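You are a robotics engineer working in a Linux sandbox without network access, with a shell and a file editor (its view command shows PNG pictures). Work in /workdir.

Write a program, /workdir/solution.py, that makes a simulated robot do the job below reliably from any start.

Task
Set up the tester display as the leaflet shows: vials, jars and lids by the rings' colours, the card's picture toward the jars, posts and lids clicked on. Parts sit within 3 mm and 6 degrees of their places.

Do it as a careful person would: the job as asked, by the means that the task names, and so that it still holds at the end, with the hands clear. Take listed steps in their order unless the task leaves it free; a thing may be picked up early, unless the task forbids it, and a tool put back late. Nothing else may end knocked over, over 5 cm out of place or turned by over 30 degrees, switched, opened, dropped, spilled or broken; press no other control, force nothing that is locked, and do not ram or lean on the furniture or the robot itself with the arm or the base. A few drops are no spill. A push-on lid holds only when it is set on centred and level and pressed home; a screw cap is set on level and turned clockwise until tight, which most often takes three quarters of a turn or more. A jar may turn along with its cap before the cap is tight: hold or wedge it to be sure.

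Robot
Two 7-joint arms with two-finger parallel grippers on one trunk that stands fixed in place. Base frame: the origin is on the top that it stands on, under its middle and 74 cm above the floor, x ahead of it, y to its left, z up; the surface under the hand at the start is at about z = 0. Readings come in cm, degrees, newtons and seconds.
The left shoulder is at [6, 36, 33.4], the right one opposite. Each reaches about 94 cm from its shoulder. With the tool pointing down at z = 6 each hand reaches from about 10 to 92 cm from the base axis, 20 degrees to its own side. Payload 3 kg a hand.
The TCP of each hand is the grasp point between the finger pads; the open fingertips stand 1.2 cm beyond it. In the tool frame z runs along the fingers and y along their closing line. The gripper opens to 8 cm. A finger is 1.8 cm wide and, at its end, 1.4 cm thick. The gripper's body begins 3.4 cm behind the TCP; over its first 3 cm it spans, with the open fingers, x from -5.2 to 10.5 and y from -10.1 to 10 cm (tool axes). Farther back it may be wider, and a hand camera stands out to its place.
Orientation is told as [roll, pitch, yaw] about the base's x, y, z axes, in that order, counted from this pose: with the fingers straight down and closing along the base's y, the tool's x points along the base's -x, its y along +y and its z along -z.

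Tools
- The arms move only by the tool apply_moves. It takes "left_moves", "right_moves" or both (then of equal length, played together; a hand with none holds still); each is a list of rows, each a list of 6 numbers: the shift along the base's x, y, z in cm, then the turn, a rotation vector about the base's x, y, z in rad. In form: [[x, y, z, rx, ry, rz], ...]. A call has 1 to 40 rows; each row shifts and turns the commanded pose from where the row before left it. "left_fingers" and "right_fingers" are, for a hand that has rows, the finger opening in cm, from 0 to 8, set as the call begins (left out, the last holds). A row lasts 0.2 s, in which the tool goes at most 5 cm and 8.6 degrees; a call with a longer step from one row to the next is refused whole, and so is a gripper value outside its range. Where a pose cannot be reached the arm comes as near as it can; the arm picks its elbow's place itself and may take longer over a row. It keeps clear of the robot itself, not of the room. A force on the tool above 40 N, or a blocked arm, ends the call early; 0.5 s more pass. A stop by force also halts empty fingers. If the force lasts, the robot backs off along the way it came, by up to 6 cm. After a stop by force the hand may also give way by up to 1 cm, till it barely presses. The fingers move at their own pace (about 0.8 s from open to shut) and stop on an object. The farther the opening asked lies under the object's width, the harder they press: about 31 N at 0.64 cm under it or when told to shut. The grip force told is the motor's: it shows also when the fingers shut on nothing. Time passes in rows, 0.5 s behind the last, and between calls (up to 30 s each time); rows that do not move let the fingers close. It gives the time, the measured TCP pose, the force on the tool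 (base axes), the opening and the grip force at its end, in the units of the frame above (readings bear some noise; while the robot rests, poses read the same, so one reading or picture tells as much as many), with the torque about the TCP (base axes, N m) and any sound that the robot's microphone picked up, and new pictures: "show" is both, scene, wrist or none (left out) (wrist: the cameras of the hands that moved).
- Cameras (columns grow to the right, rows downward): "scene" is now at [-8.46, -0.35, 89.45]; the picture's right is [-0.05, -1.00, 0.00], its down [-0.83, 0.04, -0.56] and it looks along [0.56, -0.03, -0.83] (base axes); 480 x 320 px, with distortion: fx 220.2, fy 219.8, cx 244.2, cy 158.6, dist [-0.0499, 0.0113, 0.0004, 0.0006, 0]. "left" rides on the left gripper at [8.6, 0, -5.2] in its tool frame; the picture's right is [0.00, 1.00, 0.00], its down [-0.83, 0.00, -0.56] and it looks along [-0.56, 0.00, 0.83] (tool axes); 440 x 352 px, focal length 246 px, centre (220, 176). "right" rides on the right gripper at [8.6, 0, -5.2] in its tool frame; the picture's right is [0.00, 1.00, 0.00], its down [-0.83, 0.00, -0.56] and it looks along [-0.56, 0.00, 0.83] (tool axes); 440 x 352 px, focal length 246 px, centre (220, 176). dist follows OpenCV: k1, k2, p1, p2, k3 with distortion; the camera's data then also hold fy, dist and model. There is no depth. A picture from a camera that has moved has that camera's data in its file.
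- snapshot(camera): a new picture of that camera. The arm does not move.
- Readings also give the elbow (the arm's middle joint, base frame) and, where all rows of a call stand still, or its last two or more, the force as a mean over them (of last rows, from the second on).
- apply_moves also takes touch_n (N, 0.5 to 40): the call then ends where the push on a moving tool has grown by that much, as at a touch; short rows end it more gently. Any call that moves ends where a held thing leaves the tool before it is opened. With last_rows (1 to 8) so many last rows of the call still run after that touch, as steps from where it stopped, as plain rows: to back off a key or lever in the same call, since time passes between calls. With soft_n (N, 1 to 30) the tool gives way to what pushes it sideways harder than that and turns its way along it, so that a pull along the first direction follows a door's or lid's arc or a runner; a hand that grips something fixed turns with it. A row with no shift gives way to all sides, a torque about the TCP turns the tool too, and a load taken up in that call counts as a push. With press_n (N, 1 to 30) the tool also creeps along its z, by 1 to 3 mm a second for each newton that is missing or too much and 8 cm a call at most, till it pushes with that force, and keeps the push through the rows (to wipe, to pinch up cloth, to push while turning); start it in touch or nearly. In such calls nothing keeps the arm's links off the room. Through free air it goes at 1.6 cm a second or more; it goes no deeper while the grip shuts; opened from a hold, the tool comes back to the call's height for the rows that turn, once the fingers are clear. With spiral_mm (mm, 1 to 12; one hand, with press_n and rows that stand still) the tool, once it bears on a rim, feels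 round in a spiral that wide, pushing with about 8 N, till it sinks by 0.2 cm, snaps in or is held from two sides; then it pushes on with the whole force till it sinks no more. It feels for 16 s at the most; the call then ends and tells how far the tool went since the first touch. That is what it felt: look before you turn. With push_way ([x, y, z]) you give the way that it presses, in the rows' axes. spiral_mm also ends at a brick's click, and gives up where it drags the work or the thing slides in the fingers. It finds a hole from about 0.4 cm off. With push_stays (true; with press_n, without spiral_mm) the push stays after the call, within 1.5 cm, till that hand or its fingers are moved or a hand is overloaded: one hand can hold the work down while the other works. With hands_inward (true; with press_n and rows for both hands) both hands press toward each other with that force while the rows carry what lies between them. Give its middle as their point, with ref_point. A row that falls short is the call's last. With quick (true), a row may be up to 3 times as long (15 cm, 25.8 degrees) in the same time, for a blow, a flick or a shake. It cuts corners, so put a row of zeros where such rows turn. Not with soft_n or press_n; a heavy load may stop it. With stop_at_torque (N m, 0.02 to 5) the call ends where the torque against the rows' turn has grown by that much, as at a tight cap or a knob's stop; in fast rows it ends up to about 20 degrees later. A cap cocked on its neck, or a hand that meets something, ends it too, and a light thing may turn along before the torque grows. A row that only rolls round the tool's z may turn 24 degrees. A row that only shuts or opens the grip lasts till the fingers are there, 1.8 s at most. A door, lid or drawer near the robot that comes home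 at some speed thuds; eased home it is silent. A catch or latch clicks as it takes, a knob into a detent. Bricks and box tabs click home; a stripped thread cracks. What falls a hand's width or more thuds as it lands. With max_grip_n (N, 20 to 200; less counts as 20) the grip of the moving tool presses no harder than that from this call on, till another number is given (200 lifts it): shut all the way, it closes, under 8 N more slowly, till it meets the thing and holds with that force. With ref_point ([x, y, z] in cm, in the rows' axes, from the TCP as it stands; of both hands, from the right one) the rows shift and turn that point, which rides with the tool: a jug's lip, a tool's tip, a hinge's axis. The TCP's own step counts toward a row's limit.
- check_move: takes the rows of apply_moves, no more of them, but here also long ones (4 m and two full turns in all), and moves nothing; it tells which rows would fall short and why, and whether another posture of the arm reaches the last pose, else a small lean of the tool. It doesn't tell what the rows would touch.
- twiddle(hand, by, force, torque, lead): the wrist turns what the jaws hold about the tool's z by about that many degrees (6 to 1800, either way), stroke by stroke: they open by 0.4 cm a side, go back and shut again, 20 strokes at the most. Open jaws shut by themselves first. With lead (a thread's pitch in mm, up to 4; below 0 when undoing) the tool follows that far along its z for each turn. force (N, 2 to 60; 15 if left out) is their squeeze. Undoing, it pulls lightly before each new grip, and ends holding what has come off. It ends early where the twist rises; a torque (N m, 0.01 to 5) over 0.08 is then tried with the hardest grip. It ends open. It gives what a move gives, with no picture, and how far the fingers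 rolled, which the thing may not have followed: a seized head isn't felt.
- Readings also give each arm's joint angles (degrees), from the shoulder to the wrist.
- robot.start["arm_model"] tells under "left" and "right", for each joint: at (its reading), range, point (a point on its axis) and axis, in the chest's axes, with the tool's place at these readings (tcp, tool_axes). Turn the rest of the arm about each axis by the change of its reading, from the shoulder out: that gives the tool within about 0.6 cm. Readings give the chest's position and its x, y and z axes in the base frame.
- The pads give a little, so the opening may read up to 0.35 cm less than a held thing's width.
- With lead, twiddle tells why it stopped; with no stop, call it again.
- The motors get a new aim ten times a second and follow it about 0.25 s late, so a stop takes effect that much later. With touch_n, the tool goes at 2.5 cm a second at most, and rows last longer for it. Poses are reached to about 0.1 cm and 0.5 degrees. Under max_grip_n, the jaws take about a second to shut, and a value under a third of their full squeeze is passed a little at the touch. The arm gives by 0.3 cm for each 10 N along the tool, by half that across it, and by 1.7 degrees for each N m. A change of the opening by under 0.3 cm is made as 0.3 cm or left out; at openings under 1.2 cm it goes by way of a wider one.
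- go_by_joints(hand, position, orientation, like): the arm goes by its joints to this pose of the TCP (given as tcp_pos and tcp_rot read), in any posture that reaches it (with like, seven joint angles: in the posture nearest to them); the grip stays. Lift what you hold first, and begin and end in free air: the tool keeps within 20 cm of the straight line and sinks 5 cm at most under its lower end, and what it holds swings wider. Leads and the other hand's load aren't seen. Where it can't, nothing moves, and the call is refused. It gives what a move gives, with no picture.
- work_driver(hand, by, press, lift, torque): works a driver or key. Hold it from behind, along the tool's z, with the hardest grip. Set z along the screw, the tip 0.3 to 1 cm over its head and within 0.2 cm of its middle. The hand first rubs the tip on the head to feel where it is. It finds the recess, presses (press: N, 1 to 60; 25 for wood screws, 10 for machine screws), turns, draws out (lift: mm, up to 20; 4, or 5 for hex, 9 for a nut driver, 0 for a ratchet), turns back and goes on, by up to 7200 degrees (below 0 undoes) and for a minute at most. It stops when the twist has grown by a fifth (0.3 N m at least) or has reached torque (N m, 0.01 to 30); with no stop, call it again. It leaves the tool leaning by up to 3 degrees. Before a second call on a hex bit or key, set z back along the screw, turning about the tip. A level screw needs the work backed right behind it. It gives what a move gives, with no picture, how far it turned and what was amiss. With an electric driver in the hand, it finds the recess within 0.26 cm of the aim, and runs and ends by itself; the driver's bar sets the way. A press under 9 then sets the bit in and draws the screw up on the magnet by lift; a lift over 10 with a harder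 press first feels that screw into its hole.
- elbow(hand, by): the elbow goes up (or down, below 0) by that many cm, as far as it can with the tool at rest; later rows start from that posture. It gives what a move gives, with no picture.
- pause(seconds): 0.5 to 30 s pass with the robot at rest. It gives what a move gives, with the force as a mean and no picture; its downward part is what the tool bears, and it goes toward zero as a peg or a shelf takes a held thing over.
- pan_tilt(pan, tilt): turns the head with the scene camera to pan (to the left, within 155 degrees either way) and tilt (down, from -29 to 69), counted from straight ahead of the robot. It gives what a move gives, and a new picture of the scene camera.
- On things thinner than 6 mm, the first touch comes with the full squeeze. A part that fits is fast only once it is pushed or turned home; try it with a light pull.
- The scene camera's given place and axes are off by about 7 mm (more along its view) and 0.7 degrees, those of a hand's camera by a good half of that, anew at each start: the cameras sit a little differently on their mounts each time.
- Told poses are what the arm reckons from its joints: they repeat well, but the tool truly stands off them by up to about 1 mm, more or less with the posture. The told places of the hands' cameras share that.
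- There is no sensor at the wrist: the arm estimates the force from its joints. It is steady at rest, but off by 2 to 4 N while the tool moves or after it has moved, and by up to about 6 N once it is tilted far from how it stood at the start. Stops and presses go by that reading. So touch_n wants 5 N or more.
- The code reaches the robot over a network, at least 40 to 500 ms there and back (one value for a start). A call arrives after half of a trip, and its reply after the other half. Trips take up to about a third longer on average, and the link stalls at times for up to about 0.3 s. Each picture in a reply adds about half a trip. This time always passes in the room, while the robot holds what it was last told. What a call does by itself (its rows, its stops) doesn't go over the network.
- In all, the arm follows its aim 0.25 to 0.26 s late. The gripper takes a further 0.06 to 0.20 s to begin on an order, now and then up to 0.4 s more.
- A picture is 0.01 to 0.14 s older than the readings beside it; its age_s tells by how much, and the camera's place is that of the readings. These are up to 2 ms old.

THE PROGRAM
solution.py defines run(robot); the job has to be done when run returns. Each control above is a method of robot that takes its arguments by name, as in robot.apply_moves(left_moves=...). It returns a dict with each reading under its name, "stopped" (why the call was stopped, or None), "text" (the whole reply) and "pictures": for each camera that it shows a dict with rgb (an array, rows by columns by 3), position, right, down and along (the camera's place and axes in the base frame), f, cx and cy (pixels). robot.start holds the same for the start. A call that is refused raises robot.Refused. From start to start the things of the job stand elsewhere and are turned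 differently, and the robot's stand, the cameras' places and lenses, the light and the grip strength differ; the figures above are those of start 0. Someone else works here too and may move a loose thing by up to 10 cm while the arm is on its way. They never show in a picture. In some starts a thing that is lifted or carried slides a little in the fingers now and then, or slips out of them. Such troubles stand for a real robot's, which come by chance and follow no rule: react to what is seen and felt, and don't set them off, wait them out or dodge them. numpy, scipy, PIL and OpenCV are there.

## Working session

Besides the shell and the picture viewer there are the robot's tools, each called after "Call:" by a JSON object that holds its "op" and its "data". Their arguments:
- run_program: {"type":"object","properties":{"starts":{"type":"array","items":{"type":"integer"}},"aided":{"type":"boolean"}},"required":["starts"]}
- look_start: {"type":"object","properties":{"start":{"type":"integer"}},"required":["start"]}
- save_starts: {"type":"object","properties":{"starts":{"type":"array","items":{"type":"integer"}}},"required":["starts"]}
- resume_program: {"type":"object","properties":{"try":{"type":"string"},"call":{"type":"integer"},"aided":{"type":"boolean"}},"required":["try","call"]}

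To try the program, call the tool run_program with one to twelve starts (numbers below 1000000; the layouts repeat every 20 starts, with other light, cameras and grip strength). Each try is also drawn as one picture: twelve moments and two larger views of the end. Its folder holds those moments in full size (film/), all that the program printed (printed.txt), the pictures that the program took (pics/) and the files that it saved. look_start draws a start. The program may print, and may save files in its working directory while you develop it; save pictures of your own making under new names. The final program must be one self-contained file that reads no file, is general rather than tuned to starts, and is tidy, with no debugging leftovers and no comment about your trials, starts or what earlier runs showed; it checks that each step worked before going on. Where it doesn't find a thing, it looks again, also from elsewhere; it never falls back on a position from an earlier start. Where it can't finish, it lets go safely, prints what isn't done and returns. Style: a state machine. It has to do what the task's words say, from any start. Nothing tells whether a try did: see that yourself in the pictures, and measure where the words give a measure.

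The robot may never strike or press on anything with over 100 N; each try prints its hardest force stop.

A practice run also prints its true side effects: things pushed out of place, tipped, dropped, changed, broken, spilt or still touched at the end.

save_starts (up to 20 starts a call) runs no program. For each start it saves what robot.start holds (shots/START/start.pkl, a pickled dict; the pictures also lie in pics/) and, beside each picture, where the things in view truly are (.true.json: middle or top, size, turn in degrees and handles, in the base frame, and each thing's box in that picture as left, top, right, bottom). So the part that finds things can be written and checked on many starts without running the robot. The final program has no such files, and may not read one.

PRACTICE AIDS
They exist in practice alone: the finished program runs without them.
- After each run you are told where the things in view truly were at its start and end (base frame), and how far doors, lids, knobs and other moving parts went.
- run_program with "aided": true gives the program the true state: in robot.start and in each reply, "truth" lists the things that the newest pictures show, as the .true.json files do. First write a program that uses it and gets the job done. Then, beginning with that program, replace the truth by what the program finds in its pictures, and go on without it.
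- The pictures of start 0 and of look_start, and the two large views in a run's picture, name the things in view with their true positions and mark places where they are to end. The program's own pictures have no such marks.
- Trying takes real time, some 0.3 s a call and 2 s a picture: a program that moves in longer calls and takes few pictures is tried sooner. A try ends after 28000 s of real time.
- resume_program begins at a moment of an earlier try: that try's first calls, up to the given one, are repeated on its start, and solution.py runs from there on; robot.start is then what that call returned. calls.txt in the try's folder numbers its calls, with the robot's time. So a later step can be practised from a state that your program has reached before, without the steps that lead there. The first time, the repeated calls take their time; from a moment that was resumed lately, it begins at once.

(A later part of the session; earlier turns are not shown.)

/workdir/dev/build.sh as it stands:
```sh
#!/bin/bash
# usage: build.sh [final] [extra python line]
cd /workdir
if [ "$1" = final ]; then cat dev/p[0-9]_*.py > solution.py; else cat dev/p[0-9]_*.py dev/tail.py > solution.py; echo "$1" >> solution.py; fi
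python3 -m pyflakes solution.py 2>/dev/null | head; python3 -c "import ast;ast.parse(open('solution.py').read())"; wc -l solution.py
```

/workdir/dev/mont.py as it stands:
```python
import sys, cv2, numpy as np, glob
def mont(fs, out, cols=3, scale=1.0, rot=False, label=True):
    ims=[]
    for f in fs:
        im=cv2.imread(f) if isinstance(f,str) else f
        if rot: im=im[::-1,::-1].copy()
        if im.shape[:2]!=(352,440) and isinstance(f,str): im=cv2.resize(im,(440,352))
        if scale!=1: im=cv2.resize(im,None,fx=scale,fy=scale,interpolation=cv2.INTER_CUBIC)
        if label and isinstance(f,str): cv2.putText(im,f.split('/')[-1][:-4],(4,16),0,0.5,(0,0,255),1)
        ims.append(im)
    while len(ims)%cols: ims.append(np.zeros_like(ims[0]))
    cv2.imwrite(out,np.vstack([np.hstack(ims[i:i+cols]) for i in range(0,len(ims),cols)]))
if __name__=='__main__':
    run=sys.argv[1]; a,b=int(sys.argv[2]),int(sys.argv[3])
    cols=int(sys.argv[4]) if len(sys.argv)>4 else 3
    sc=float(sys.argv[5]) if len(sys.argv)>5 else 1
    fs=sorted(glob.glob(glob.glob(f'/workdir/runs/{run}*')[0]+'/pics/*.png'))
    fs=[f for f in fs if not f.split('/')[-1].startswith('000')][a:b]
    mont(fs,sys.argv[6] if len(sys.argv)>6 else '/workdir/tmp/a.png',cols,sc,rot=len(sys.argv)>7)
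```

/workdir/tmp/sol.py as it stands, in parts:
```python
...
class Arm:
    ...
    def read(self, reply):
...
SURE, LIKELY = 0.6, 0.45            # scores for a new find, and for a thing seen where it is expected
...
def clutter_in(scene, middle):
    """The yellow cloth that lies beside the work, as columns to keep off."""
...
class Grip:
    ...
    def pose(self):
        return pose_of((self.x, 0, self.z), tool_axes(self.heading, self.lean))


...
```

```bash
cd /workdir; cat dev/p5_world.py dev/p6_plan.py
```

```text
# ------------------------------------------------------------------------------------ world

WORK_RADIUS = 55.0                  # the parts lie within this distance of the plinth
CAMERA_DOUBT = covariance_of((0.04, 0.04, 0.04, 0.15, 0.15, 0.15))
LOOSE = covariance_of((0.8, 0.8, 0.4, 3, 3, 8))
STANDING = covariance_of((0.5, 0.5, 0.1, 0.3, 0.3, 2))
SEATED = covariance_of((0.15, 0.15, 0.04, 0.3, 0.3, 1))
SURE, LIKELY = 0.6, 0.45            # scores for a new find, and for a thing seen where it is expected


@dataclass(eq=False)
class Thing:
    kind: str
    shape: Shape
    colour: str = None
    base: "Thing" = None            # what it is to be set on
    seat: np.ndarray = None         # its place there, in the base's frame
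    pose: np.ndarray = None
    doubt: np.ndarray = None        # the pose's covariance, in the thing's own axes
    score: float = 0.0              # of the match that found it; 0 while it is missing
    placed: bool = False
    tries: int = 0

    def __str__(self):
        return f"{self.colour} {self.kind}" if self.colour else self.kind

    @property
    def middle(self):
        return apply(self.pose, self.shape.middle)

    def believe(self, pose, covariance):
        frame = np.kron(np.eye(2), pose[:3, :3])
        self.pose, self.doubt = pose, frame.T @ covariance @ frame

    def observe(self, match):
        """Blends a match into the estimate, or starts afresh from it where the two disagree."""
        pose, covariance = match.pose, match.covariance + CAMERA_DOUBT
        if self.score:
            frame = np.kron(np.eye(2), self.pose[:3, :3])
            known = frame @ self.doubt @ frame.T
            twist, weight = twist_between(self.pose, pose), np.linalg.inv(known + covariance)
            if twist @ weight @ twist < 25:
                pose, covariance = nudged(self.pose, known @ weight @ twist), known - known @ weight @ known
        self.believe(pose, covariance)
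        self.score = max(self.score, match.score)

    def resting_pose(self):
        """The estimate without a tilt that is too small to be real; a round thing that lies has -x up."""
        pose, axis = self.pose, self.pose[:3, 2]
        if tilt_of(pose) < 45 and np.linalg.norm(axis[:2]) * self.shape.radius < 0.15:
            pose = pose_of(axes=turn("z", yaw_of(pose)))
        elif tilt_of(pose) >= 45 and not self.shape.symmetry:
            pose = pose_of(axes=turn("z", np.degrees(np.arctan2(axis[1], axis[0]))) @ turn("y", tilt_of(pose)))
        return pose_of(self.middle - pose[:3, :3] @ self.shape.middle, pose[:3, :3])


def rests_of(thing):
    """The ways in which a thing may rest on the table or a board, the usual one first."""
    rests = [upright(0, 0, BOARD_TOP / 2)]
    if thing.kind == "vial":
        rests.append(pose_of((0, 0, BOARD_TOP / 2 + thing.shape.half[0]), turn("y", 90)))
    return rests


def shows_picture(view, pose):
    """Whether the card's picture is on its side of -y; None if the view is too flat to tell."""
    eye = apply(inverse(pose), view.eye)
    x, z = np.meshgrid(np.linspace(-8.5, 8.5, 18), np.linspace(3.2, 7.6, 6))
    points = np.column_stack([x.ravel(), np.full(x.size, 0.2 * np.sign(eye[1])), z.ravel()])
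    pixels = view.project(apply(pose, points))
    clear = view.inside(pixels) & ~view.hidden(apply(pose, points), view.blockers)
    if abs(unit(eye - points.mean(axis=0))[1]) < 0.25 or clear.mean() < 0.5:
        return None
    return bool((view.channels_at(pixels[clear])[:, CHANNELS.index("teal")].mean() > 0.2) == (eye[1] < 0))


class World:
    """What is known to be on the table."""

    def __init__(self, fixtures):
        self.plinth = Thing("plinth", plinth_shape(COLOURS))
        self.parts, self.fixtures = [], list(fixtures)

    def list_parts(self, ring_colours):
        """The parts and their places, in the leaflet's order."""
        plinth = self.plinth
        riser = Thing("riser", riser_shape(), None, plinth, upright(0, RISER_ROW, PLINTH_TOP))
        columns = list(zip(ring_colours, COLUMNS))
        jars = [Thing("jar", jar_shape(colour), colour, plinth, upright(x, RING_ROW, PLINTH_TOP)) for colour, x in columns]
        self.parts = [
            *(Thing("post", post_shape(), None, plinth, upright(x, POST_ROW, PLINTH_TOP)) for x in both_ways(POST_SPAN)),
            riser,
            Thing("card", card_shape(), None, plinth, upright(0, POST_ROW, PLINTH_TOP + SLOT_FLOOR)),
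            *(Thing("vial", vial_shape(colour), colour, riser, upright(x, 0, RISER_TOP)) for colour, x in columns),
            *jars,
            *(Thing("lid", lid_shape(jar.colour), jar.colour, jar, upright(0, 0, JAR_SHOULDER)) for jar in jars)]

    def bodies(self, *but):
        things = [thing for thing in (self.plinth, *self.parts) if thing.score and thing not in but]
        return [(thing.shape, thing.pose) for thing in things] + self.fixtures

    def carry_along(self, base, pose):
        """Gives a thing a new pose, and moves what is set on it likewise."""
        for part in self.parts:
            if part.placed and part.base is base:
                self.carry_along(part, pose @ inverse(base.pose) @ part.pose)
        base.pose = pose

    def match(self, view, thing, doubt=LOOSE):
        return fit(view, thing.shape, thing.pose, doubt, self.bodies(thing))

    def find(self, view, thing, middle, radius):
        """The best match for a thing in a region, unless a surer find stands there already."""
        best = Match(np.eye(4))
        others = self.bodies(thing)
        for rest in rests_of(thing):
            for pose in search(view, thing.shape, rest, middle, radius, thing.colour):
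                match = fit(view, thing.shape, pose, LOOSE, others, reaches=(7, 4, 3, 2, 1.5))
                if match.score > max(best.score, SURE) and all(
                        rival is not self.plinth and not rival.placed and rival.score < match.score - 0.1
                        for rival in self.in_the_way(thing, match.pose)):
                    best = match
            if best.score > 0.8:
                break
        return best

    def in_the_way(self, thing, pose):
        return [other for other in (self.plinth, *self.parts) if other is not thing and other.score
                and gap_between(thing.shape, pose, other.shape, other.pose, 0.0) < -0.35]

    def discover(self, view, thing, middle, radius):
        match = self.find(view, thing, middle, radius)
        if match.score:
            for rival in self.in_the_way(thing, match.pose):
                rival.score = 0.0
            if thing.pose is not None:
                match.pose = thing.shape.nearest_alike(match.pose, thing.pose)
            thing.score = 0.0
            thing.observe(match)
        return bool(match.score)

    def follow(self, view, thing):
        """Brings a loose thing's pose up to date. False if the view should show it and does not."""
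        match = self.match(view, thing)
        if match.in_view < 0.4:
            return True
        if match.quality > LIKELY:
            thing.observe(match)
            return True
        return self.discover(view, thing, thing.middle, 12.0)

    def update(self, view, but=()):
        """Follows the loose parts near the camera; gives those that are no longer where they were."""
        near = [part for part in self.parts if part.score and not part.placed and part not in but
                and np.linalg.norm(part.middle - view.eye) < 48 and view.inside(view.project(part.middle))]
        return [part for part in near if not self.follow(view, part)]

    def scan(self, view, middle, radius):
        """Searches a region for all the missing parts, the large ones first."""
        for _ in range(2):
            missing = sorted((part for part in self.parts if not part.score), key=lambda part: part.colour is not None)
            if not [part for part in missing if self.discover(view, part, middle, radius)]:
                break

    def places_to_search(self, scene):
        """Spots that together cover the work area, first those that show the most wood and colour."""
        points = grid(self.plinth.middle, WORK_RADIUS, 1.5, 1.5)
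        points = points[scene.inside(scene.project(points))]
        seen = scene.channels_at(scene.project(points))
        weights = 0.03 + seen[:, CHANNELS.index("wood")] + 10 * seen[:, CHANNELS.index("coloured")]
        spots = grid(self.plinth.middle, WORK_RADIUS - 15, 4.0, 1.5)
        cover = ramp(np.linalg.norm(spots[:, None] - points, axis=2), 26, 8)
        for _ in range(10):
            best = (cover @ weights).argmax()
            weights = weights * (1 - cover[best]) ** 2
            yield spots[best]


def clutter_in(scene, middle):
    """The yellow cloth that lies beside the work, as columns to keep off."""
    points = grid(middle, WORK_RADIUS + 10, 1.0, 4.0)
    points = points[scene.inside(scene.project(points))]
    column, row = np.rint(scene.project(points)).astype(int).T
    cells, counts = np.unique(np.round(points[scene.yellow[row, column] > 0.5, :2] / 5), axis=0, return_counts=True)
    return [(Shape([Tube("cloth", 3.0, (0, 7.0))]), upright(*(5 * cell), 0)) for cell in cells[counts > 10]]


def best_match(view, shape, middle, radius):
    """The best match for a large thing that stands on the table."""
    doubt = covariance_of((2, 2, 0.5, 0.7, 0.7, 6))
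    matches = [fit(view, shape, pose, doubt, reaches=(9, 6, 4, 3, 2, 1.5))
               for pose in search(view, shape, np.eye(4), middle, radius)]
    return max(matches, key=lambda match: match.score, default=Match(np.eye(4)))


def read_rings(views, poses):
    """The turn (0 or 180) that puts the plinth's rings on its side of -y, and their colours along x."""
    angle = np.linspace(0, 2 * np.pi, 24, endpoint=False)
    circle = np.column_stack([2.13 * np.cos(angle), 2.13 * np.sin(angle), np.full(len(angle), 2.0)])
    rings = np.array([circle + [x, RING_ROW, 0] for x in COLUMNS])
    readings = []
    for flip in (0, 180):
        shown = 0
        for view, pose in zip(views, poses):
            points = apply(pose @ upright(0, 0, 0, flip), rings)
            shown = shown + view.channels_at(view.project(points))[..., :len(COLOURS)].mean(axis=1) / len(views)
        order = linear_sum_assignment(-shown)
        readings.append((shown[order].mean(), flip, [COLOURS[index] for index in order[1]]))
    strength, flip, colours = max(readings)
    if strength < 0.15:
        raise Trouble("the rings' colours cannot be made out")
    return flip, colours


def calibrate(views, matches):
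    """How a hand's camera really sits on its mount, and the pose of the thing that all views show."""
    start = upright(*matches[0].pose[:2, 3], 0, yaw_of(matches[0].pose))
    spreads = np.array([0.6, 0.6, 0.6, *np.radians([0.7] * 3), 9, 9, 0.15, *np.radians([0.15, 0.15, 30])])
    weights = [np.linalg.cholesky(np.linalg.inv(match.covariance + CAMERA_DOUBT)).T for match in matches]

    def residuals(values):
        mount, pose = nudged(np.eye(4), values[:6]), nudged(start, values[6:])
        misses = [weight @ twist_between(match.pose, view.pose @ inverse(view.told @ mount) @ pose)
                  for view, match, weight in zip(views, matches, weights)]
        return np.concatenate([*misses, values / spreads])

    values = least_squares(residuals, np.zeros(12), x_scale=spreads, loss="soft_l1", f_scale=2.0).x
    return nudged(np.eye(4), values[:6]), nudged(start, values[6:])


# --------------------------------------------------------------------------------- planning


@dataclass(frozen=True)
class Grip:
    """Where the TCP is in the part's frame, how the hand is turned there, and the width it spans."""
    x: float
    z: float
    width: float
    heading: float = 0.0
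    lean: float = 0.0
    cost: float = 0.0

    @property
    def pose(self):
        return pose_of((self.x, 0, self.z), tool_axes(self.heading, self.lean))


GRIPS = {
    "post": [Grip(0, 6.0, 1.8), Grip(0, 6.0, 2.6, heading=90, cost=0.4), Grip(0, 6.4, 1.8, lean=15, cost=0.6)],
    "riser": [Grip(0, 2.8, 4.4), Grip(2.9, 4.3, 2.94, heading=90, cost=1.5), Grip(-2.9, 4.3, 2.94, heading=90, cost=1.5)],
    "card": [Grip(-2.5, 7.2, 0.4), Grip(2.5, 7.2, 0.4, heading=180)],
    "vial": [Grip(0, 3.6, 2.2, lean=10), Grip(0, 5.6, 1.44, lean=10, cost=0.3),
             *(Grip(-0.55, z, width, lean=lean, cost=1.0 + abs(lean - 48) / 20)
               for z, width in ((5.4, 1.44), (3.2, 2.2)) for lean in (48, 43, 55))],
    "jar": [Grip(0, 2.35, 3.74, lean=8), Grip(0, 2.45, 3.74, lean=16, cost=0.4), Grip(0, 2.35, 3.74, cost=0.4)],
    "lid": [Grip(0, 1.5, 3.76, lean=8), Grip(0, 1.6, 3.76, lean=16, cost=0.4), Grip(0, 1.45, 3.76, cost=0.4)]}
SINKS = {"post": 0.93, "riser": 1.15, "card": 1.8, "vial": 1.2, "jar": 0.77, "lid": 0.7}    # how deep each goes in
CLICKS = ("post", "lid")
PICK_PLAY, RELEASE_PLAY = 1.3, 0.6  # by how much the fingers open beyond a part's width


@dataclass
class Plan:
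    arm: Arm
    grip: Grip
    pick: np.ndarray        # tool poses
    place: np.ndarray
    cost: float


def clearance(shapes, tool, bodies, enough=2.0):
    """The least gap between shapes that ride on the tool and the bodies."""
    return min([enough] + [gap_between(shape, tool @ hold, *body, enough) for shape, hold in shapes for body in bodies])


def hand_shapes(opening):
    return [(HAND_BODY, np.eye(4)), (fingers_shape(opening), np.eye(4))]


def stance_cost(arm, tool, hand, bodies):
    """How awkward it is to have the hand at a pose: inf if it touches something or is out of reach."""
    lowest = [apply(tool, shape.skin)[:, 2].min() for shape, _ in hand]
    if lowest[0] < BOARD_TOP + 0.2 or lowest[1] < 0.05:
        return np.inf
    postures = [arm.solve(shifted(tool, lift * UP)) for lift in (0, 8)]
    if any(joints is None for joints in postures):
        return np.inf
    gap = clearance(hand, tool, bodies)
    elbow, wrist = arm.forward(postures[0])[2][[3, 5]]
    forearm = np.linspace(elbow, wrist, 6)
    gap = min([gap] + [shape.distance(apply(inverse(pose), forearm)) - 7.5 for shape, pose in bodies if shape.radius > 15])
    if gap < 0.15:
        return np.inf
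    return 1.5 * max(0.0, 1.3 - gap) ** 2 + max(0.0, 1 - min(map(arm.leeway, postures)) / 25) ** 2


def cheapest(options, cost_of, limit=np.inf):
    """Of (least cost, option) pairs, the one whose full cost is lowest and under the limit."""
    best = limit, None
    for least, option in sorted(options, key=lambda entry: entry[0]):
        if least >= best[0] - 0.02:
            break
        cost = least + cost_of(option)
        if cost < best[0]:
            best = cost, option
    return best


def spins_of(thing):
    period = 360 if thing.kind == "card" else thing.shape.symmetry or 15
    return [upright(0, 0, 0, spin) for spin in range(0, 360, period)]


def plan_place(world, arm, thing, hold, width, limit=np.inf):
    """The cost and the tool pose for setting a thing on its seat; the camera best looks from the display's front."""
    tools = [thing.base.pose @ thing.seat @ spin @ inverse(hold) for spin in spins_of(thing)]
    front, hand, bodies = yaw_of(world.plinth.pose) + 90, hand_shapes(width + RELEASE_PLAY), world.bodies(thing)
    options = [(0.3 * abs(wrap(heading_of(tool) - front)) / 90 * (not thing.shape.symmetry), tool) for tool in tools]
    return cheapest(options, lambda tool: stance_cost(arm, tool, hand, bodies), limit)


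def plan_transfer(world, arms, thing):
    """The best hand and grip for taking a thing to its seat, or None."""
    best, rest, bodies = None, thing.resting_pose(), world.bodies(thing)
    for grip in GRIPS[thing.kind]:
        hand = hand_shapes(grip.width + PICK_PLAY)
        picks = [rest @ spin @ grip.pose for spin in spins_of(thing)]
        picks = [tool for tool in picks if abs(tool[2, 1]) < 0.3 and tool[2, 2] < -0.5]
        for arm in sorted(arms, key=lambda arm: np.linalg.norm(arm.shoulder - thing.middle)) if picks else ():
            least = grip.cost + np.linalg.norm(arm.shoulder - thing.middle) / 100
            limit = best.cost - least if best else np.inf
            place_cost, place = plan_place(world, arm, thing, inverse(grip.pose), grip.width, limit)
            if place is None:
                continue
            wrist = arm.solve(place)[6] + (arm.bearing_of(place) - heading_of(place)) * np.sign(arm.axes[6, 2])
            options = []
            for tool in picks:
                angle = wrist + (heading_of(tool) - arm.bearing_of(tool)) * np.sign(arm.axes[6, 2])
                angle = wrap(angle - arm.limits[6].mean()) + arm.limits[6].mean()
                options.append((0.4 * abs(angle - arm.solve(place)[6]) / 180, tool))
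            pick_cost, pick = cheapest(options, lambda tool: stance_cost(arm, tool, hand, bodies), limit - place_cost)
            if pick is not None:
                best = Plan(arm, grip, pick, place, least + place_cost + pick_cost)
    return best


def plan_look(world, arms, point, distance, lean, headings):
    """The hand and tool pose from which a camera sees a point, given (cost, heading) pairs."""
    options = []
    for cost, heading in headings:
        axes = tool_axes(heading, lean)
        tool = pose_of(point - axes @ apply(CAMERA_IN_TOOL, (0, -0.08 * distance, distance)), axes)
        options += [(cost + np.linalg.norm(arm.shoulder - point) / 50, (arm, tool)) for arm in arms]
    hand, bodies = hand_shapes(8), world.bodies()
    return cheapest(options, lambda option: 3 * stance_cost(*option, hand, bodies))[1]


def plan_route(arm, goal, bodies):
    """The lowest height at which the hand and its load can cross to above a goal."""
    shapes = hand_shapes(arm.gap) + ([(arm.held.shape, arm.hold)] if arm.held else [])
    hangs = arm.pose[2, 3] - min(apply(arm.pose @ hold, shape.skin)[:, 2].min() for shape, hold in shapes)
    height = max(arm.pose[2, 3], goal[2, 3], hangs + BOARD_TOP + 2.0)
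    path = arm.line(arm.pose, goal, 2.0, 8.0)
    for tool in path:
        while height < FLYING_HEIGHT and clearance(shapes, shifted(tool, (height - tool[2, 3]) * UP), bodies, 1.5) < 1.5:
            height += 1.0
    return height
```

```bash
cd /workdir; cat dev/p7_job.py dev/tail.py dev/lib.py
```

```text
# -------------------------------------------------------------------------------------- job

ORDER = ("post", "riser", "card", "vial", "jar", "lid")
MOST_TRIES = 8                      # troubles with one part before it is given up
HOVER = 1.0                         # a held part is measured this far above its seat's rim
STILL = np.zeros((1, 6))


class Job:
    """The state machine: each state is a method that returns the next one."""

    def __init__(self, robot):
        self.robot = robot
        self.arms = [Arm(robot, name) for name in ("left", "right")]
        self.arm = self.world = self.part = self.plan = self.goal = self.free = None
        self.setbacks = self.misses = self.inspections = 0
        self.ready = False

    def run(self):
        state = self.survey_table
        while state:
            try:
                state = state()
            except (Trouble, self.robot.Refused) as trouble:
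                print(f"{state.__name__} ({self.part or 'table'}): {trouble}")
                self.setbacks += 1
                state = self.recover if self.setbacks < 60 else self.finish if state != self.finish else None

    # Helpers

    def use(self, arm):
        for other in self.arms:
            if other is not arm:
                other.park()
        self.arm = arm

    def scene_view(self):
        self.use(None)
        picture = self.robot.snapshot(camera="scene")["pictures"]["scene"]
        rgb = np.asarray(picture["rgb"])
        return View(picture, white_balance(rgb[len(rgb) // 3:, rgb.shape[1] // 4:-rgb.shape[1] // 4]))

    def go_to_look(self, point, distance, lean, headings, arms=None):
        """Brings a hand's camera to where it sees a point; tells whether any can get there."""
        choice = plan_look(self.world, arms or self.arms, point, distance, lean, headings)
        if choice:
            self.use(choice[0])
            self.arm.fly(choice[1])
            self.arm.glide(choice[1], fingers=8)
        return bool(choice)

    def check_hold(self):
        if abs(self.arm.gap - self.plan.grip.width) > min(0.45, 0.7 * self.plan.grip.width):
            raise Trouble(f"it is not in the fingers, which stand {self.arm.gap:.2f} cm apart")

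    def locate_base(self, view, base):
        """Measures the plinth afresh in a view, and then whatever stands between it and a seat."""
        if base is not self.world.plinth:
            self.locate_base(view, base.base)
        match = self.world.match(view, base, STANDING if base is self.world.plinth else SEATED)
        if match.quality > LIKELY:
            self.world.carry_along(base, match.pose)
        elif base is self.world.plinth:
            match = self.world.find(view, base, base.middle, 12.0)
            if not match.score:
                raise Trouble("the plinth is not seen where it stood")
            self.world.carry_along(base, match.pose)

    def locate_held(self, view):
        """Measures how the part sits in the fingers, in which it may have slid or swung."""
        arm, part = self.arm, self.part
        doubt = covariance_of((0.3, 0.1, 0.4, 0.6, 4, 0.6), arm.pose[:3, :3])
        others = self.world.bodies(part)
        match = fit(view, part.shape, part.pose, doubt, others)
        if match.quality < SURE:
            starts = [arm.pose @ pose_of((x, 0, z), turn("y", swing)) @ arm.hold
                      for x in (0, -0.4, 0.4) for z in (0, 0.4, 0.9) for swing in (0, -10, 10)]
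            match = max((fit(view, part.shape, pose, doubt, others, (10, 6, 4, 2, 1.5)) for pose in starts),
                        key=lambda match: match.quality)
        if match.quality > LIKELY:
            part.observe(match)
            arm.hold = inverse(arm.pose) @ part.pose

    def seat_of(self, part):
        seat = part.base.pose @ part.seat
        return seat if part.kind == "card" else part.shape.nearest_alike(seat, part.pose)

    def height_over_seat(self):
        return self.part.pose[2, 3] - self.seat_of(self.part)[2, 3]

    def cross_to(self, goal):
        """Takes the hand and its load up, over and down to a pose."""
        arm = self.arm
        height = plan_route(arm, goal, self.world.bodies(arm.held))
        for pose in (shifted(arm.pose, (height - arm.pose[2, 3]) * UP), shifted(goal, (height - goal[2, 3]) * UP), goal):
            if arm.miss(pose) > 0.3:
                arm.glide(pose, step=3.0)
                self.check_hold()

    def let_go(self):
        arm = self.arm
        arm.set_fingers(self.plan.grip.width + RELEASE_PLAY)
        top = apply(arm.held.pose, arm.held.shape.skin)[:, 2].max()
        arm.held = None
        arm.rise(top + 2.5, step=1.5)

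    # Getting ready

    def survey_table(self):
        """Finds the plinth and what is in the way, with the head's camera."""
        plinth, leaflet = plinth_shape(COLOURS).cue, leaflet_shape()
        for pan, tilt in ((None, None), (0, 56), (20, 52), (-20, 52), (0, 66)):
            if pan is not None:
                self.robot.pan_tilt(pan=pan, tilt=tilt)
            scene = self.scene_view()
            found, stand = best_match(scene, plinth, (45, 0), 45), best_match(scene, leaflet, (25, 0), 45)
            if min(found.score, stand.score) > 0.72:
                break
        if found.score < SURE:
            raise Trouble("the plinth is not in sight")
        fixtures = [(Shape([Tube("white", 11.0, (0, 15)), Tube("white", 8.5, (15, 42))]), upright(*arm.shoulder[:2], 0))
                    for arm in self.arms]
        fixtures += clutter_in(scene, found.pose[:2, 3]) + [(leaflet, stand.pose)] * (stand.score > SURE)
        self.world = World(fixtures)
        self.world.plinth.pose, self.world.plinth.score = found.pose, found.score
        return self.calibrate_cameras

    def calibrate_cameras(self):
        """Each hand looks at the plinth from several sides: that gives its camera's true place and the rings' colours."""
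        world, plinth = self.world, self.world.plinth
        for arm in self.arms:
            pictures = []
            for heading, distance, lean in ((0, 34, -12), (110, 26, 0), (-125, 28, -25), (-40, 20, 8)):
                headings = [(abs(off) / 40, heading + off) for off in range(-60, 61, 20)]
                if self.go_to_look(plinth.middle, distance, lean, headings, [arm]):
                    pictures.append((arm.picture(), arm.pose))
            if len(pictures) < 3:
                continue
            arm.gains = white_balance(np.hstack([picture["rgb"] for picture, _ in pictures]))
            views = [arm.view(picture) for picture, _ in pictures]
            for view, (_, pose) in zip(views, pictures):
                view.blockers = [(fingers_shape(8), pose)]
            matches = [best_match(view, plinth.shape.cue, plinth.middle, 12.0) for view in views]
            seen = [(view, plinth.shape.cue.nearest_alike(match.pose, plinth.pose))
                    for view, match in zip(views, matches) if match.score > LIKELY]
            if len(seen) < 2:
                raise Trouble(f"the {arm.name} camera does not see the plinth")
            views, poses = zip(*seen)
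            if not world.parts:
                flip, colours = read_rings(views, poses)
                poses = [pose @ upright(0, 0, 0, flip) for pose in poses]
                plinth.shape = plinth_shape(colours)
                world.list_parts(colours)
            matches = [fit(view, plinth.shape, pose, covariance_of((1, 1, 1, 1.5, 1.5, 3))) for view, pose in zip(views, poses)]
            arm.mount, plinth.pose = calibrate(views, matches)
        if not world.parts:
            raise Trouble("no hand gets a look at the plinth")
        self.ready = True
        return self.find_parts

    def find_parts(self):
        """Looks for the missing parts: where they were last seen, then all over the work area."""
        world = self.world

        def spots():
            yield from [part.middle * [1, 1, 0] for part in world.parts if not part.score and part.pose is not None]
            yield from world.places_to_search(self.scene_view())

        for count, spot in enumerate(spots()):
            wanted = 50 * (count + self.setbacks)
            headings = [(abs(wrap(heading - wanted)) / 180, heading) for heading in range(-180, 180, 30)]
            if self.go_to_look(spot, 38, -18, headings):
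                view = self.arm.view()
                world.update(view)
                world.scan(view, spot, 27.0)
            if all(part.score for part in world.parts if part.tries < MOST_TRIES):
                break
        for part in world.parts:
            part.tries += 0 if part.score else MOST_TRIES // 2
        return self.choose_part

    # One part

    def choose_part(self):
        """The next part in the leaflet's order; of equals one that lies, else the easiest."""
        world = self.world
        due = [part for part in world.parts if not part.placed and part.tries < MOST_TRIES
               and (part.base is world.plinth or part.base.placed)]
        if not due:
            return self.inspect_display
        due = [part for part in due if part.kind == due[0].kind]
        self.part = due[0]
        if not all(part.score for part in due):
            return self.find_parts
        plans = [(plan_transfer(world, self.arms, part), part) for part in due]
        plans = [(plan.cost - 100 * (tilt_of(part.pose) > 45), index) for index, (plan, part) in enumerate(plans) if plan]
        self.part, self.misses = due[min(plans)[1] if plans else 0], 0
        return self.size_up if self.part.kind in ("riser", "card") or not plans else self.approach

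    def size_up(self):
        """Looks at a long part from its side, which shows both ends and where the card's picture is."""
        part, world = self.part, self.world
        headings = [(abs(off) / 30 + 0.3 * (side == (90 if part.tries % 2 else -90)), yaw_of(part.pose) + side + off)
                    for side in (90, -90) for off in range(-45, 46, 15)]
        if not self.go_to_look(part.middle, 27, 0 if part.kind == "card" else -15, headings):
            raise Trouble("no hand gets a look at it")
        view = self.arm.view()
        world.update(view, but=[part])
        if not world.discover(view, part, part.middle, 12.0):
            part.score = 0.0
            raise Trouble("it is not where it was")
        if part.kind == "card":
            facing = shows_picture(view, part.pose)
            if facing is None:
                raise Trouble("its faces are not in view")
            part.pose = part.pose @ upright(0, 0, 0, 0 if facing else 180)
        return self.approach

    def approach(self):
        """Comes down over the part in two stages, looking at each, and follows it if it has been moved."""
        part, world = self.part, self.world
        for stage, above in enumerate((10.0, 2.2, 2.2, 2.2)):
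            self.plan = plan_transfer(world, [self.arm] if stage else self.arms, part)
            if self.plan is None:
                raise Trouble("no grip is free and in reach")
            self.use(self.plan.arm)
            arm, expected = self.arm, part.pose
            top = apply(part.pose, part.shape.skin)[:, 2].max()
            pose = shifted(self.plan.pick, (top + above - self.plan.pick[2, 3]) * UP)
            if not stage:
                arm.fly(pose)
            elif arm.miss(shifted(pose, (arm.pose[2, 3] - pose[2, 3]) * UP)) > 2.0:
                height = plan_route(arm, pose, world.bodies())
                arm.glide(shifted(arm.pose, (height - arm.pose[2, 3]) * UP))
                arm.glide(shifted(pose, (height - pose[2, 3]) * UP))
            arm.glide(pose, fingers=self.plan.grip.width + PICK_PLAY if stage else 8)
            gone = world.update(arm.view())
            if part in gone or not part.score:
                part.score = 0.0
                raise Trouble("it is not where it was")
            shift = part.shape.separation(expected, part.pose)
            if shift > 2.5 and part.kind in ("riser", "card"):
                raise Trouble("it has been moved")
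            if stage and shift < 0.4:
                return self.grasp
        raise Trouble("it does not stay in place")

    def grasp(self):
        arm, part, grip = self.arm, self.part, self.plan.grip
        rest = part.resting_pose()
        pick = min((rest @ upright(0, 0, 0, spin) @ grip.pose for spin in range(0, 360, 1 if len(spins_of(part)) > 2 else 180)),
                   key=arm.miss)
        arm.glide(shifted(pick, (arm.pose[2, 3] - 0.7 - pick[2, 3]) * UP))
        if arm.touch_down(pick, newtons=9, step=0.5) and arm.pose[2, 3] > pick[2, 3] + 0.5:
            raise Trouble("the fingers met something on the way down")
        arm.settle(shifted(pick, max(0.0, arm.pose[2, 3] - pick[2, 3] - 0.1) * UP), np.zeros(3))
        arm.set_fingers(0)
        self.check_hold()
        # The pads centre the part and square it up; its place along them stays as it was seen.
        nominal = inverse(grip.pose)
        off = twist_between(inverse(pick) @ part.shape.nearest_alike(rest, pick @ nominal),
                            inverse(arm.pose) @ part.shape.nearest_alike(rest, arm.pose @ nominal))
        arm.held, arm.hold = part, nudged(inverse(pick) @ part.shape.nearest_alike(rest, pick @ nominal), off * [1, 0, 1, 0, 1, 0])
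        part.believe(arm.pose @ arm.hold, covariance_of((0.06, 0.08, 0.06, 0.4, 0.8, 0.4), arm.pose[:3, :3]))
        self.plan.pick = arm.pose
        arm.glide(shifted(arm.pose, 3.0 * UP), step=1.0)
        self.check_hold()
        return self.carry

    def carry(self):
        arm, part = self.arm, self.part
        place = plan_place(self.world, arm, part, arm.hold, self.plan.grip.width)[1]
        if place is None:
            return self.put_back
        self.cross_to(shifted(place, (SINKS[part.kind] + HOVER) * UP))
        return self.align

    def align(self):
        """Measures the held part and its seat in one picture, and brings the one over the other."""
        arm, part = self.arm, self.part
        for _ in range(4):
            view = arm.view()
            self.locate_held(view)
            self.locate_base(view, part.base)
            self.goal = self.seat_of(part) @ inverse(arm.hold)
            hover = shifted(self.goal, (SINKS[part.kind] + HOVER) * UP)
            if arm.miss(hover) < 0.5:
                return self.insert
            self.cross_to(hover)
        raise Trouble("it cannot be brought over its seat")

    def insert(self):
        """Lowers the part until it touches, and tells by the depth whether it went in."""
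        arm, sink = self.arm, SINKS[self.part.kind]
        above = shifted(self.goal, (sink + 0.25) * UP)
        arm.glide(above)
        arm.settle(above, arm.hold[:3, 3])
        self.check_hold()
        self.free, arm.heard = arm.force, []
        arm.touch_down(shifted(self.goal, -0.25 * UP), step=0.2)
        if self.height_over_seat() > 0.6 * sink and self.misses:
            arm.play(STILL, press_n=10, spiral_mm=3, push_way=[0, 0, -1])
        self.check_hold()
        if self.height_over_seat() < 0.6 * sink:
            return self.press if self.part.kind in CLICKS else self.release
        self.misses += 1
        raise Trouble("it stands on the rim of its seat")

    def press(self):
        """Presses a post or lid home until it clicks."""
        arm = self.arm
        for newtons in (18, 29):
            if not arm.heard:
                arm.play(STILL.repeat(10, axis=0), press_n=newtons, push_way=[0, 0, -1])
        if not arm.heard:
            arm.unload(self.free)
            raise Trouble("it does not click")
        return self.release

    def release(self):
        self.arm.unload(self.free)
        self.part.placed = True
        self.let_go()
        return self.verify

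    def verify(self):
        """Checks in a picture that the part sits where it should."""
        arm, part = self.arm, self.part
        arm.rise(arm.pose[2, 3] + 5)
        view = arm.view()
        self.locate_base(view, part.base)
        if part.kind == "riser":
            part.pose = part.shape.nearest_alike(part.pose, part.base.pose)
        match = self.world.match(view, part, covariance_of((0.3, 0.3, 0.15, 2, 2, 3)))
        seat = self.seat_of(part)
        if match.quality > LIKELY and not out_of_place(part, match.pose, seat):
            part.pose = upright(*match.pose[:2, 3], seat[2, 3], yaw_of(match.pose))
            print(f"{part}: set")
            return self.choose_part
        part.placed, part.pose, part.score = False, match.pose, match.score * (match.quality > LIKELY)
        raise Trouble("it does not sit in its place")

    # When something goes wrong, and the end

    def recover(self):
        """Goes on with a part that is still held; otherwise clears the hand and begins the step anew."""
        if not self.ready:
            return self.survey_table if self.setbacks < 4 else self.finish
        arm, part = self.arm, self.part
        if part:
            part.tries += 1
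        if arm and arm.held:
            arm.play(STILL)
            if abs(arm.gap - self.plan.grip.width) < min(0.45, 0.7 * self.plan.grip.width):
                if part.tries > MOST_TRIES + 2:
                    self.let_go()
                    return self.choose_part
                arm.glide(shifted(arm.pose, 1.5 * UP), step=1.0)
                return self.carry if part.tries < MOST_TRIES else self.put_back
            arm.held, part.score = None, 0.0
        if arm and not arm.parked:
            arm.set_fingers(max(arm.gap, self.plan.grip.width if self.plan else 0) + RELEASE_PLAY)
            arm.rise(FLYING_HEIGHT, step=2.0)
        return self.choose_part

    def put_back(self):
        """Sets the held part down where it was taken from."""
        arm = self.arm
        self.part.tries += 1
        self.cross_to(shifted(self.plan.pick, 2.5 * UP))
        self.free = arm.force
        arm.touch_down(shifted(self.plan.pick, -0.3 * UP))
        arm.unload(self.free)
        self.let_go()
        return self.choose_part

    def inspect_display(self):
        """Looks the finished display over from both front corners."""
        self.part = None
        return self.finish

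    def finish(self):
        if self.arm and self.arm.held:
            self.put_back()
        self.use(None)
        undone = [str(part) for part in self.world.parts if not part.placed] if self.ready else ["everything"]
        print(f"Not done: {', '.join(undone)}" if undone else "The display is set up.")


def out_of_place(part, pose, seat):
    twist = twist_between(part.shape.nearest_alike(seat, pose), pose)
    return np.linalg.norm(twist[:2]) > 0.3 or abs(twist[2]) > 0.3 or np.degrees(np.linalg.norm(twist[3:])) > 5


def run(robot):
    Job(robot).run()


# ---- development instrumentation (not part of the final program)
import pickle as _pickle, time as _time, os as _os, traceback as _tb, sys as _sys
np.set_printoptions(precision=2, suppress=True, linewidth=220)
_LOG = open('log.txt', 'w'); _T0 = _time.time(); _REC = []; _PIC = [0]; _CALL = [0]; _SIMT = [0.0]
def _log(*a):
    print(f'[{_CALL[0]:3d} {_SIMT[0]:5.0f}s r{_time.time()-_T0:4.0f}]', *a, file=_LOG, flush=True)
def _ps(p):
    return f'({p[0,3]:.2f},{p[1,3]:.2f},{p[2,3]:.2f}) y{yaw_of(p):.1f} t{tilt_of(p):.1f}'
class _Proxy:
    def __init__(s, r): s._r = r; s.start = r.start; s.Refused = r.Refused
    def __getattr__(s, name):
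        f = getattr(s._r, name)
        def call(**k):
            rep = f(**k); _CALL[0] += 1
            if rep.get('t') is not None: _SIMT[0] = rep['t']
            h = k.get('hand') or ('left' if 'left_moves' in k else 'right' if 'right_moves' in k else None)
            if h:
                o = {a: b for a, b in k.items() if 'moves' not in a and a not in ('hand', 'position', 'orientation', 'like')}
                n = len(k.get(h + '_moves', []))
                _log('   ', name[:5], h[0], n, o or '', rep[h+'_tcp_pos'], rep[h+'_tcp_rot'], 'F', rep[h+'_wrist_force'], 'g', rep[h+'_finger_gap'], 'J', [round(a) for a in rep[h+'_joint angles']], 'ez', rep[h+'_elbow'][2],
                     'STOP ' + str(rep['stopped']) if rep['stopped'] else '', 'HEARD ' + str(rep['heard']) if rep.get('heard') else '')
                if 'out of reach' in rep['text'] or 'spiral_mm' in k: _log('      TEXT', rep['text'][:600].replace('\n', ' | '))
            for c, p in (rep.get('pictures') or {}).items():
                _PIC[0] += 1; p['n'] = _PIC[0]; _log('    pic', _PIC[0], c)
            return rep
        return call
_view_init = View.__init__
def _vi(self, picture, gains, mount=None):
    _view_init(self, picture, gains, mount); self.n = picture.get('n'); self.gains = gains; self.mount = mount
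View.__init__ = _vi
def _wrap(cls, name, after):
    f = getattr(cls, name)
    def g(self, *a, **k):
        r = f(self, *a, **k); after(self, r, *a, **k); return r
    g.__name__ = name; setattr(cls, name, g)
_JOB = [None]
def _rec(kind, view, thing, m):
    j = _JOB[0]
    _REC.append(dict(kind=kind, n=view.n, cam=j.arm.name if j.arm else None, gains=view.gains, mount=view.mount, thing=str(thing), pose=m.pose, q=m.quality, v=m.in_view, tool=j.arm.pose if j.arm else None, gap=j.arm.gap if j.arm else None, state=j.state_name,
                     target=thing is j.part, others=[(str(t), t.pose) for t in (j.world.plinth, *j.world.parts) if t.score and t is not thing]))
def _am(self, m, view, thing, *a, **k):
    _rec('match', view, thing, m)
    if thing is _JOB[0].part or thing.placed or thing is self.plinth or (m.in_view >= .4 and m.quality < .55):
        _log('  match', view.n, thing, f'q{m.quality:.2f} v{m.in_view:.2f}', _ps(m.pose), 'd', twist_between(thing.pose, m.pose)[:3])
_wrap(World, 'match', _am)
def _af(self, m, view, thing, *a, **k):
    _rec('find', view, thing, m); _log('  find', view.n, thing, f'q{m.quality:.2f} v{m.in_view:.2f}', _ps(m.pose) if m.score else '')
_wrap(World, 'find', _af)
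def _ao(self, r, m):
    j = _JOB[0]
    if j.arm and j.arm.held is self:
        f = np.kron(np.eye(2), j.arm.pose[:3, :3].T); sc = np.array([1, 1, 1, 57.3, 57.3, 57.3]); p0 = j.arm.pose @ j.arm.hold
        _log('  held', self, f'q{m.quality:.2f} v{m.in_view:.2f}', 'meas', f @ twist_between(p0, m.pose) * sc, 'sd', np.sqrt(np.diag(f @ m.covariance @ f.T)) * sc, 'used', f @ twist_between(p0, self.pose) * sc)
        class V: n = _PIC[0]; gains = j.arm.gains; mount = j.arm.mount
        _rec('held', V, self, m)
_wrap(Thing, 'observe', _ao)
_calibrate = calibrate
def calibrate(views, matches):
    mount, pose = _calibrate(views, matches)
    _log('  calib', mount[:3, 3], np.degrees(Rotation.from_matrix(mount[:3, :3]).as_rotvec()), _ps(pose), [round(m.quality, 2) for m in matches], views[0].gains)
    for v, m in zip(views, matches): _log('     res', twist_between(m.pose, v.pose @ inverse(v.told @ mount) @ pose) * [1, 1, 1, 57.3, 57.3, 57.3])
    return mount, pose
_plan_transfer = plan_transfer
def plan_transfer(world, arms, thing, *a, **k):
    t = _time.time(); p = _plan_transfer(world, arms, thing, *a, **k)
    _log('  plan', thing, _ps(thing.pose), p and (p.arm.name, tuple(vars(p.grip).values()), round(heading_of(p.pick)), round(heading_of(p.place)), round(p.cost, 2)), f'{_time.time()-t:.1f}s')
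    return p
_STATES = [n for n in 'survey_table calibrate_cameras find_parts choose_part size_up approach grasp carry align insert press release verify recover put_back inspect_display finish set_aside'.split() if hasattr(Job, n)]
class _Stop(BaseException): pass
def _state(name):
    f = getattr(Job, name)
    def g(self):
        self.state_name = name
        extra = f'h{self.height_over_seat():.2f} off {(self.part.pose[:2,3]-self.seat_of(self.part)[:2,3])}' if name in ('press', 'release', 'verify') or (name == 'recover' and self.arm and self.arm.held) else ''
        _log('==', name, self.part, extra)
        if name in ('choose_part', 'recover', 'carry', 'find_parts'):
            r = self.robot; self.robot = None
            for a in self.arms: a.robot = None
            _save(self, name)
            self.robot = r
            for a in self.arms: a.robot = r
        if _STOP(self, name): raise _Stop()
        try: return f(self)
        except Trouble as e:
            _log('!! TROUBLE', name, self.part, e); raise
    g.__name__ = name; setattr(Job, name, g)
class _P(_pickle.Pickler):
    def persistent_id(self, o):
        if isinstance(o, type) and o.__name__ in globals() and globals()[o.__name__] is o: return o.__name__
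        if isinstance(o, dict) and o and isinstance(next(iter(o.values())), Outline): return 'dict'
class _U(_pickle.Unpickler):
    def persistent_load(self, k): return {} if k == 'dict' else globals()[k]
def _save(job, name):
    if name != 'carry':
        with open(f'state_{_CALL[0]:04d}.pkl', 'wb') as f: _P(f).dump((job, name, _CALL[0], _PIC[0]))
for _n in _STATES: _state(_n)
_STOP = lambda job, name: False
_RESUME = None
def run(robot):
    r = _Proxy(robot)
    try:
        if _RESUME:
            job, name, _CALL[0], _ = _U(open(_RESUME, 'rb')).load(); job.robot = r
            for a in job.arms: a.robot = r
            for t in job.world.parts:
                mk = globals()[t.kind + '_shape']; t.shape = mk(t.colour) if t.colour else mk()
            job.survey_table = getattr(job, name)
        else:
            job = Job(r)
        _JOB[0] = job; job.run()
    except _Stop: print('stopped early')
    except Exception: _tb.print_exc(file=_LOG); _tb.print_exc(file=_sys.stdout)
    finally:
        j = _JOB[0]
        if j and j.world:
            for t in (j.world.plinth, *j.world.parts): _log('END', t, t.placed, round(t.score, 2), t.pose is not None and (t.middle, _ps(t.pose)))
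        _pickle.dump(_REC, open('rec.pkl', 'wb')); _LOG.flush()
        print(f'calls {_CALL[0]} pics {_PIC[0]} sim {_SIMT[0]:.0f}s real {_time.time()-_T0:.0f}s')
import warnings, glob, json, pickle, time, os
import numpy as np, cv2
_src=''.join(open(f).read() for f in sorted(glob.glob('/workdir/dev/p[0-9]_*.py')))
open('/workdir/tmp/sol.py','w').write(_src)
import sys; sys.path.insert(0,'/workdir/tmp'); sys.path.insert(0,'/workdir/dev')
from sol import *
from mont import mont
np.set_printoptions(precision=2,suppress=True,linewidth=200)
def load(png):
    p=json.load(open(png[:-4]+'.json')); p['rgb']=cv2.imread(png)[:,:,::-1].copy(); return p
def draw(view,items,sc=2,crop=None,text=None):
    im=cv2.resize((np.sqrt(view.linear)*255).astype(np.uint8)[:,:,::-1],None,fx=sc,fy=sc,interpolation=cv2.INTER_CUBIC); U=[]
    for s,pose in items:
        px=np.linalg.norm(apply(pose,s.middle)-view.eye)/view.focal
        o=outline_of(s,apply(inverse(pose),view.eye),max(1.5,7/sc)*px,0.02)
        uv=(view.project(apply(pose,o.points))+.5)*sc-.5; U.append(uv)
        for u in np.clip(uv,-9999,9999): cv2.circle(im,tuple(int(round(a)) for a in u),1 if sc>1.5 else 0,(0,255,0),-1)
    if crop:
        U=np.vstack(U); m=(U.min(0)+U.max(0))/2
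        im=cv2.getRectSubPix(im,crop,(float(np.clip(m[0],0,im.shape[1]-1)),float(np.clip(m[1],0,im.shape[0]-1))))
    if text: cv2.putText(im,text,(4,16),0,0.5,(0,0,255),1)
    return im
def truth(s):
    return json.load(open(f'/workdir/shots/{s%20}/pics/000_scene.true.json'))['things']
def draw_fit(view,shape,pose,sc=4,crop=(600,400),blockers=(),text=None):
    im=cv2.resize((np.sqrt(view.linear)*255).astype(np.uint8)[:,:,::-1],None,fx=sc,fy=sc,interpolation=cv2.INTER_CUBIC)
    pixel=max(np.linalg.norm(apply(pose,shape.middle)-view.eye),8.0)/view.focal
    o=visible_outline(view,shape,pose,view.may_hide(shape,pose,blockers))[0]
    uv=(view.project(apply(pose,shape.skin))+.5)*sc-.5
    if len(o.points):
        off,w,n=find_edges(view,o,pose,1.5)
        uv=(view.project(apply(pose,o.points))+.5)*sc-.5
        g=np.minimum(2*w,1)*ramp(np.abs(off),1.3,0.6)
        for u,k,st in zip(np.clip(uv,-9999,9999),g,np.linalg.norm(o.step,axis=1)): cv2.circle(im,tuple(int(round(a)) for a in u),2 if st>.7 and sc>2.5 else 1,(0,int(255*k),int(255*(1-k))),-1)
    if crop:
        m=(uv.min(0)+uv.max(0))/2
        im=cv2.getRectSubPix(im,crop,(float(np.clip(m[0],0,im.shape[1]-1)),float(np.clip(m[1],0,im.shape[0]-1))))
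    if text: cv2.putText(im,text,(4,16),0,0.5,(0,0,255),1)
    return im
```

```bash
cd /workdir; python3 - <<'E'
p='dev/p7_job.py'; s=open(p).read()
s=s.replace("""        fixtures += clutter_in(scene, found.pose[:2, 3]) + [(leaflet, stand.pose)] * (stand.score > SURE)
""","""        fixtures += clutter_in(scene, found.pose[:2, 3])
        if stand.score > SURE:
            fixtures.append((leaflet, stand.pose))
""")
open(p,'w').write(s)
E
dev/build.sh "_STOP = lambda job, name: name == 'choose_part'"
```

```text
1686 solution.py
```

Call:
{"op": "run_program", "data": {"starts": [0]}}

```text
start 0: the program ran to its end; ended at 101 s after 53 calls; force stops 0; side effects: none; picture: runs/011_start0/film.png
truly, at the start (base frame, cm): display plinth middle [55.2, -2.2, 1.3], turned -70.0 degrees; display riser middle [48.0, -27.7, 2.6], turned 134.0 degrees; header card middle [36.2, -32.5, 4.8], turned 90.0 degrees; pink serum vial middle [67.5, -27.8, 3.2], turned 174.0 degrees; pink cream jar middle [68.4, 22.5, 1.6], turned -172.0 degrees; teal serum vial middle [58.1, -44.6, 3.8], turned -179.0 degrees; teal cream jar middle [61.7, 28.4, 2.2], turned -111.0 degrees; orange serum vial middle [67.3, -22.2, 1.1], turned 96.0 degrees; orange cream jar middle [52.0, 20.5, 2.2], turned 90.0 degrees; purple serum vial middle [67.0, -34.3, 3.2], turned -44.0 degrees; purple cream jar middle [52.0, 27.7, 2.2], turned 90.0 degrees; card post middle [41.0, 35.5, 4.6], turned 90.0 degrees; card post middle [52.0, 35.5, 4.6], turned 90.0 degrees; pink jar lid middle [38.0, 27.7, 1.3], turned 90.0 degrees; teal jar lid middle [38.0, 20.5, 1.3], turned 90.0 degrees; orange jar lid middle [45.0, 27.7, 1.3], turned 90.0 degrees
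truly, at the end (base frame, cm): display plinth middle [55.2, -2.2, 1.3], turned -70.0 degrees; display riser middle [48.0, -27.7, 2.6], turned 134.0 degrees; header card middle [36.2, -32.5, 4.8], turned 90.0 degrees; pink serum vial middle [67.5, -27.8, 3.2], turned 174.0 degrees; pink cream jar middle [68.4, 22.5, 1.6], turned -172.0 degrees; teal serum vial middle [58.1, -44.6, 3.8], turned -179.0 degrees; teal cream jar middle [61.7, 28.4, 2.2], turned -111.0 degrees; orange serum vial middle [67.3, -22.2, 1.1], turned 96.0 degrees; orange cream jar middle [52.0, 20.5, 2.2], turned 90.0 degrees; purple serum vial middle [67.0, -34.3, 3.2], turned -44.0 degrees; purple cream jar middle [52.0, 27.7, 2.2], turned 90.0 degrees; card post middle [41.0, 35.5, 4.6], turned 90.0 degrees; card post middle [52.0, 35.5, 4.6], turned 90.0 degrees; pink jar lid middle [38.0, 27.7, 1.3], turned 90.0 degrees; teal jar lid middle [38.0, 20.5, 1.3], turned 90.0 degrees; orange jar lid middle [45.0, 27.7, 1.3], turned 90.0 degrees
stopped early
calls 53 pics 13 sim 101s real 85s
```

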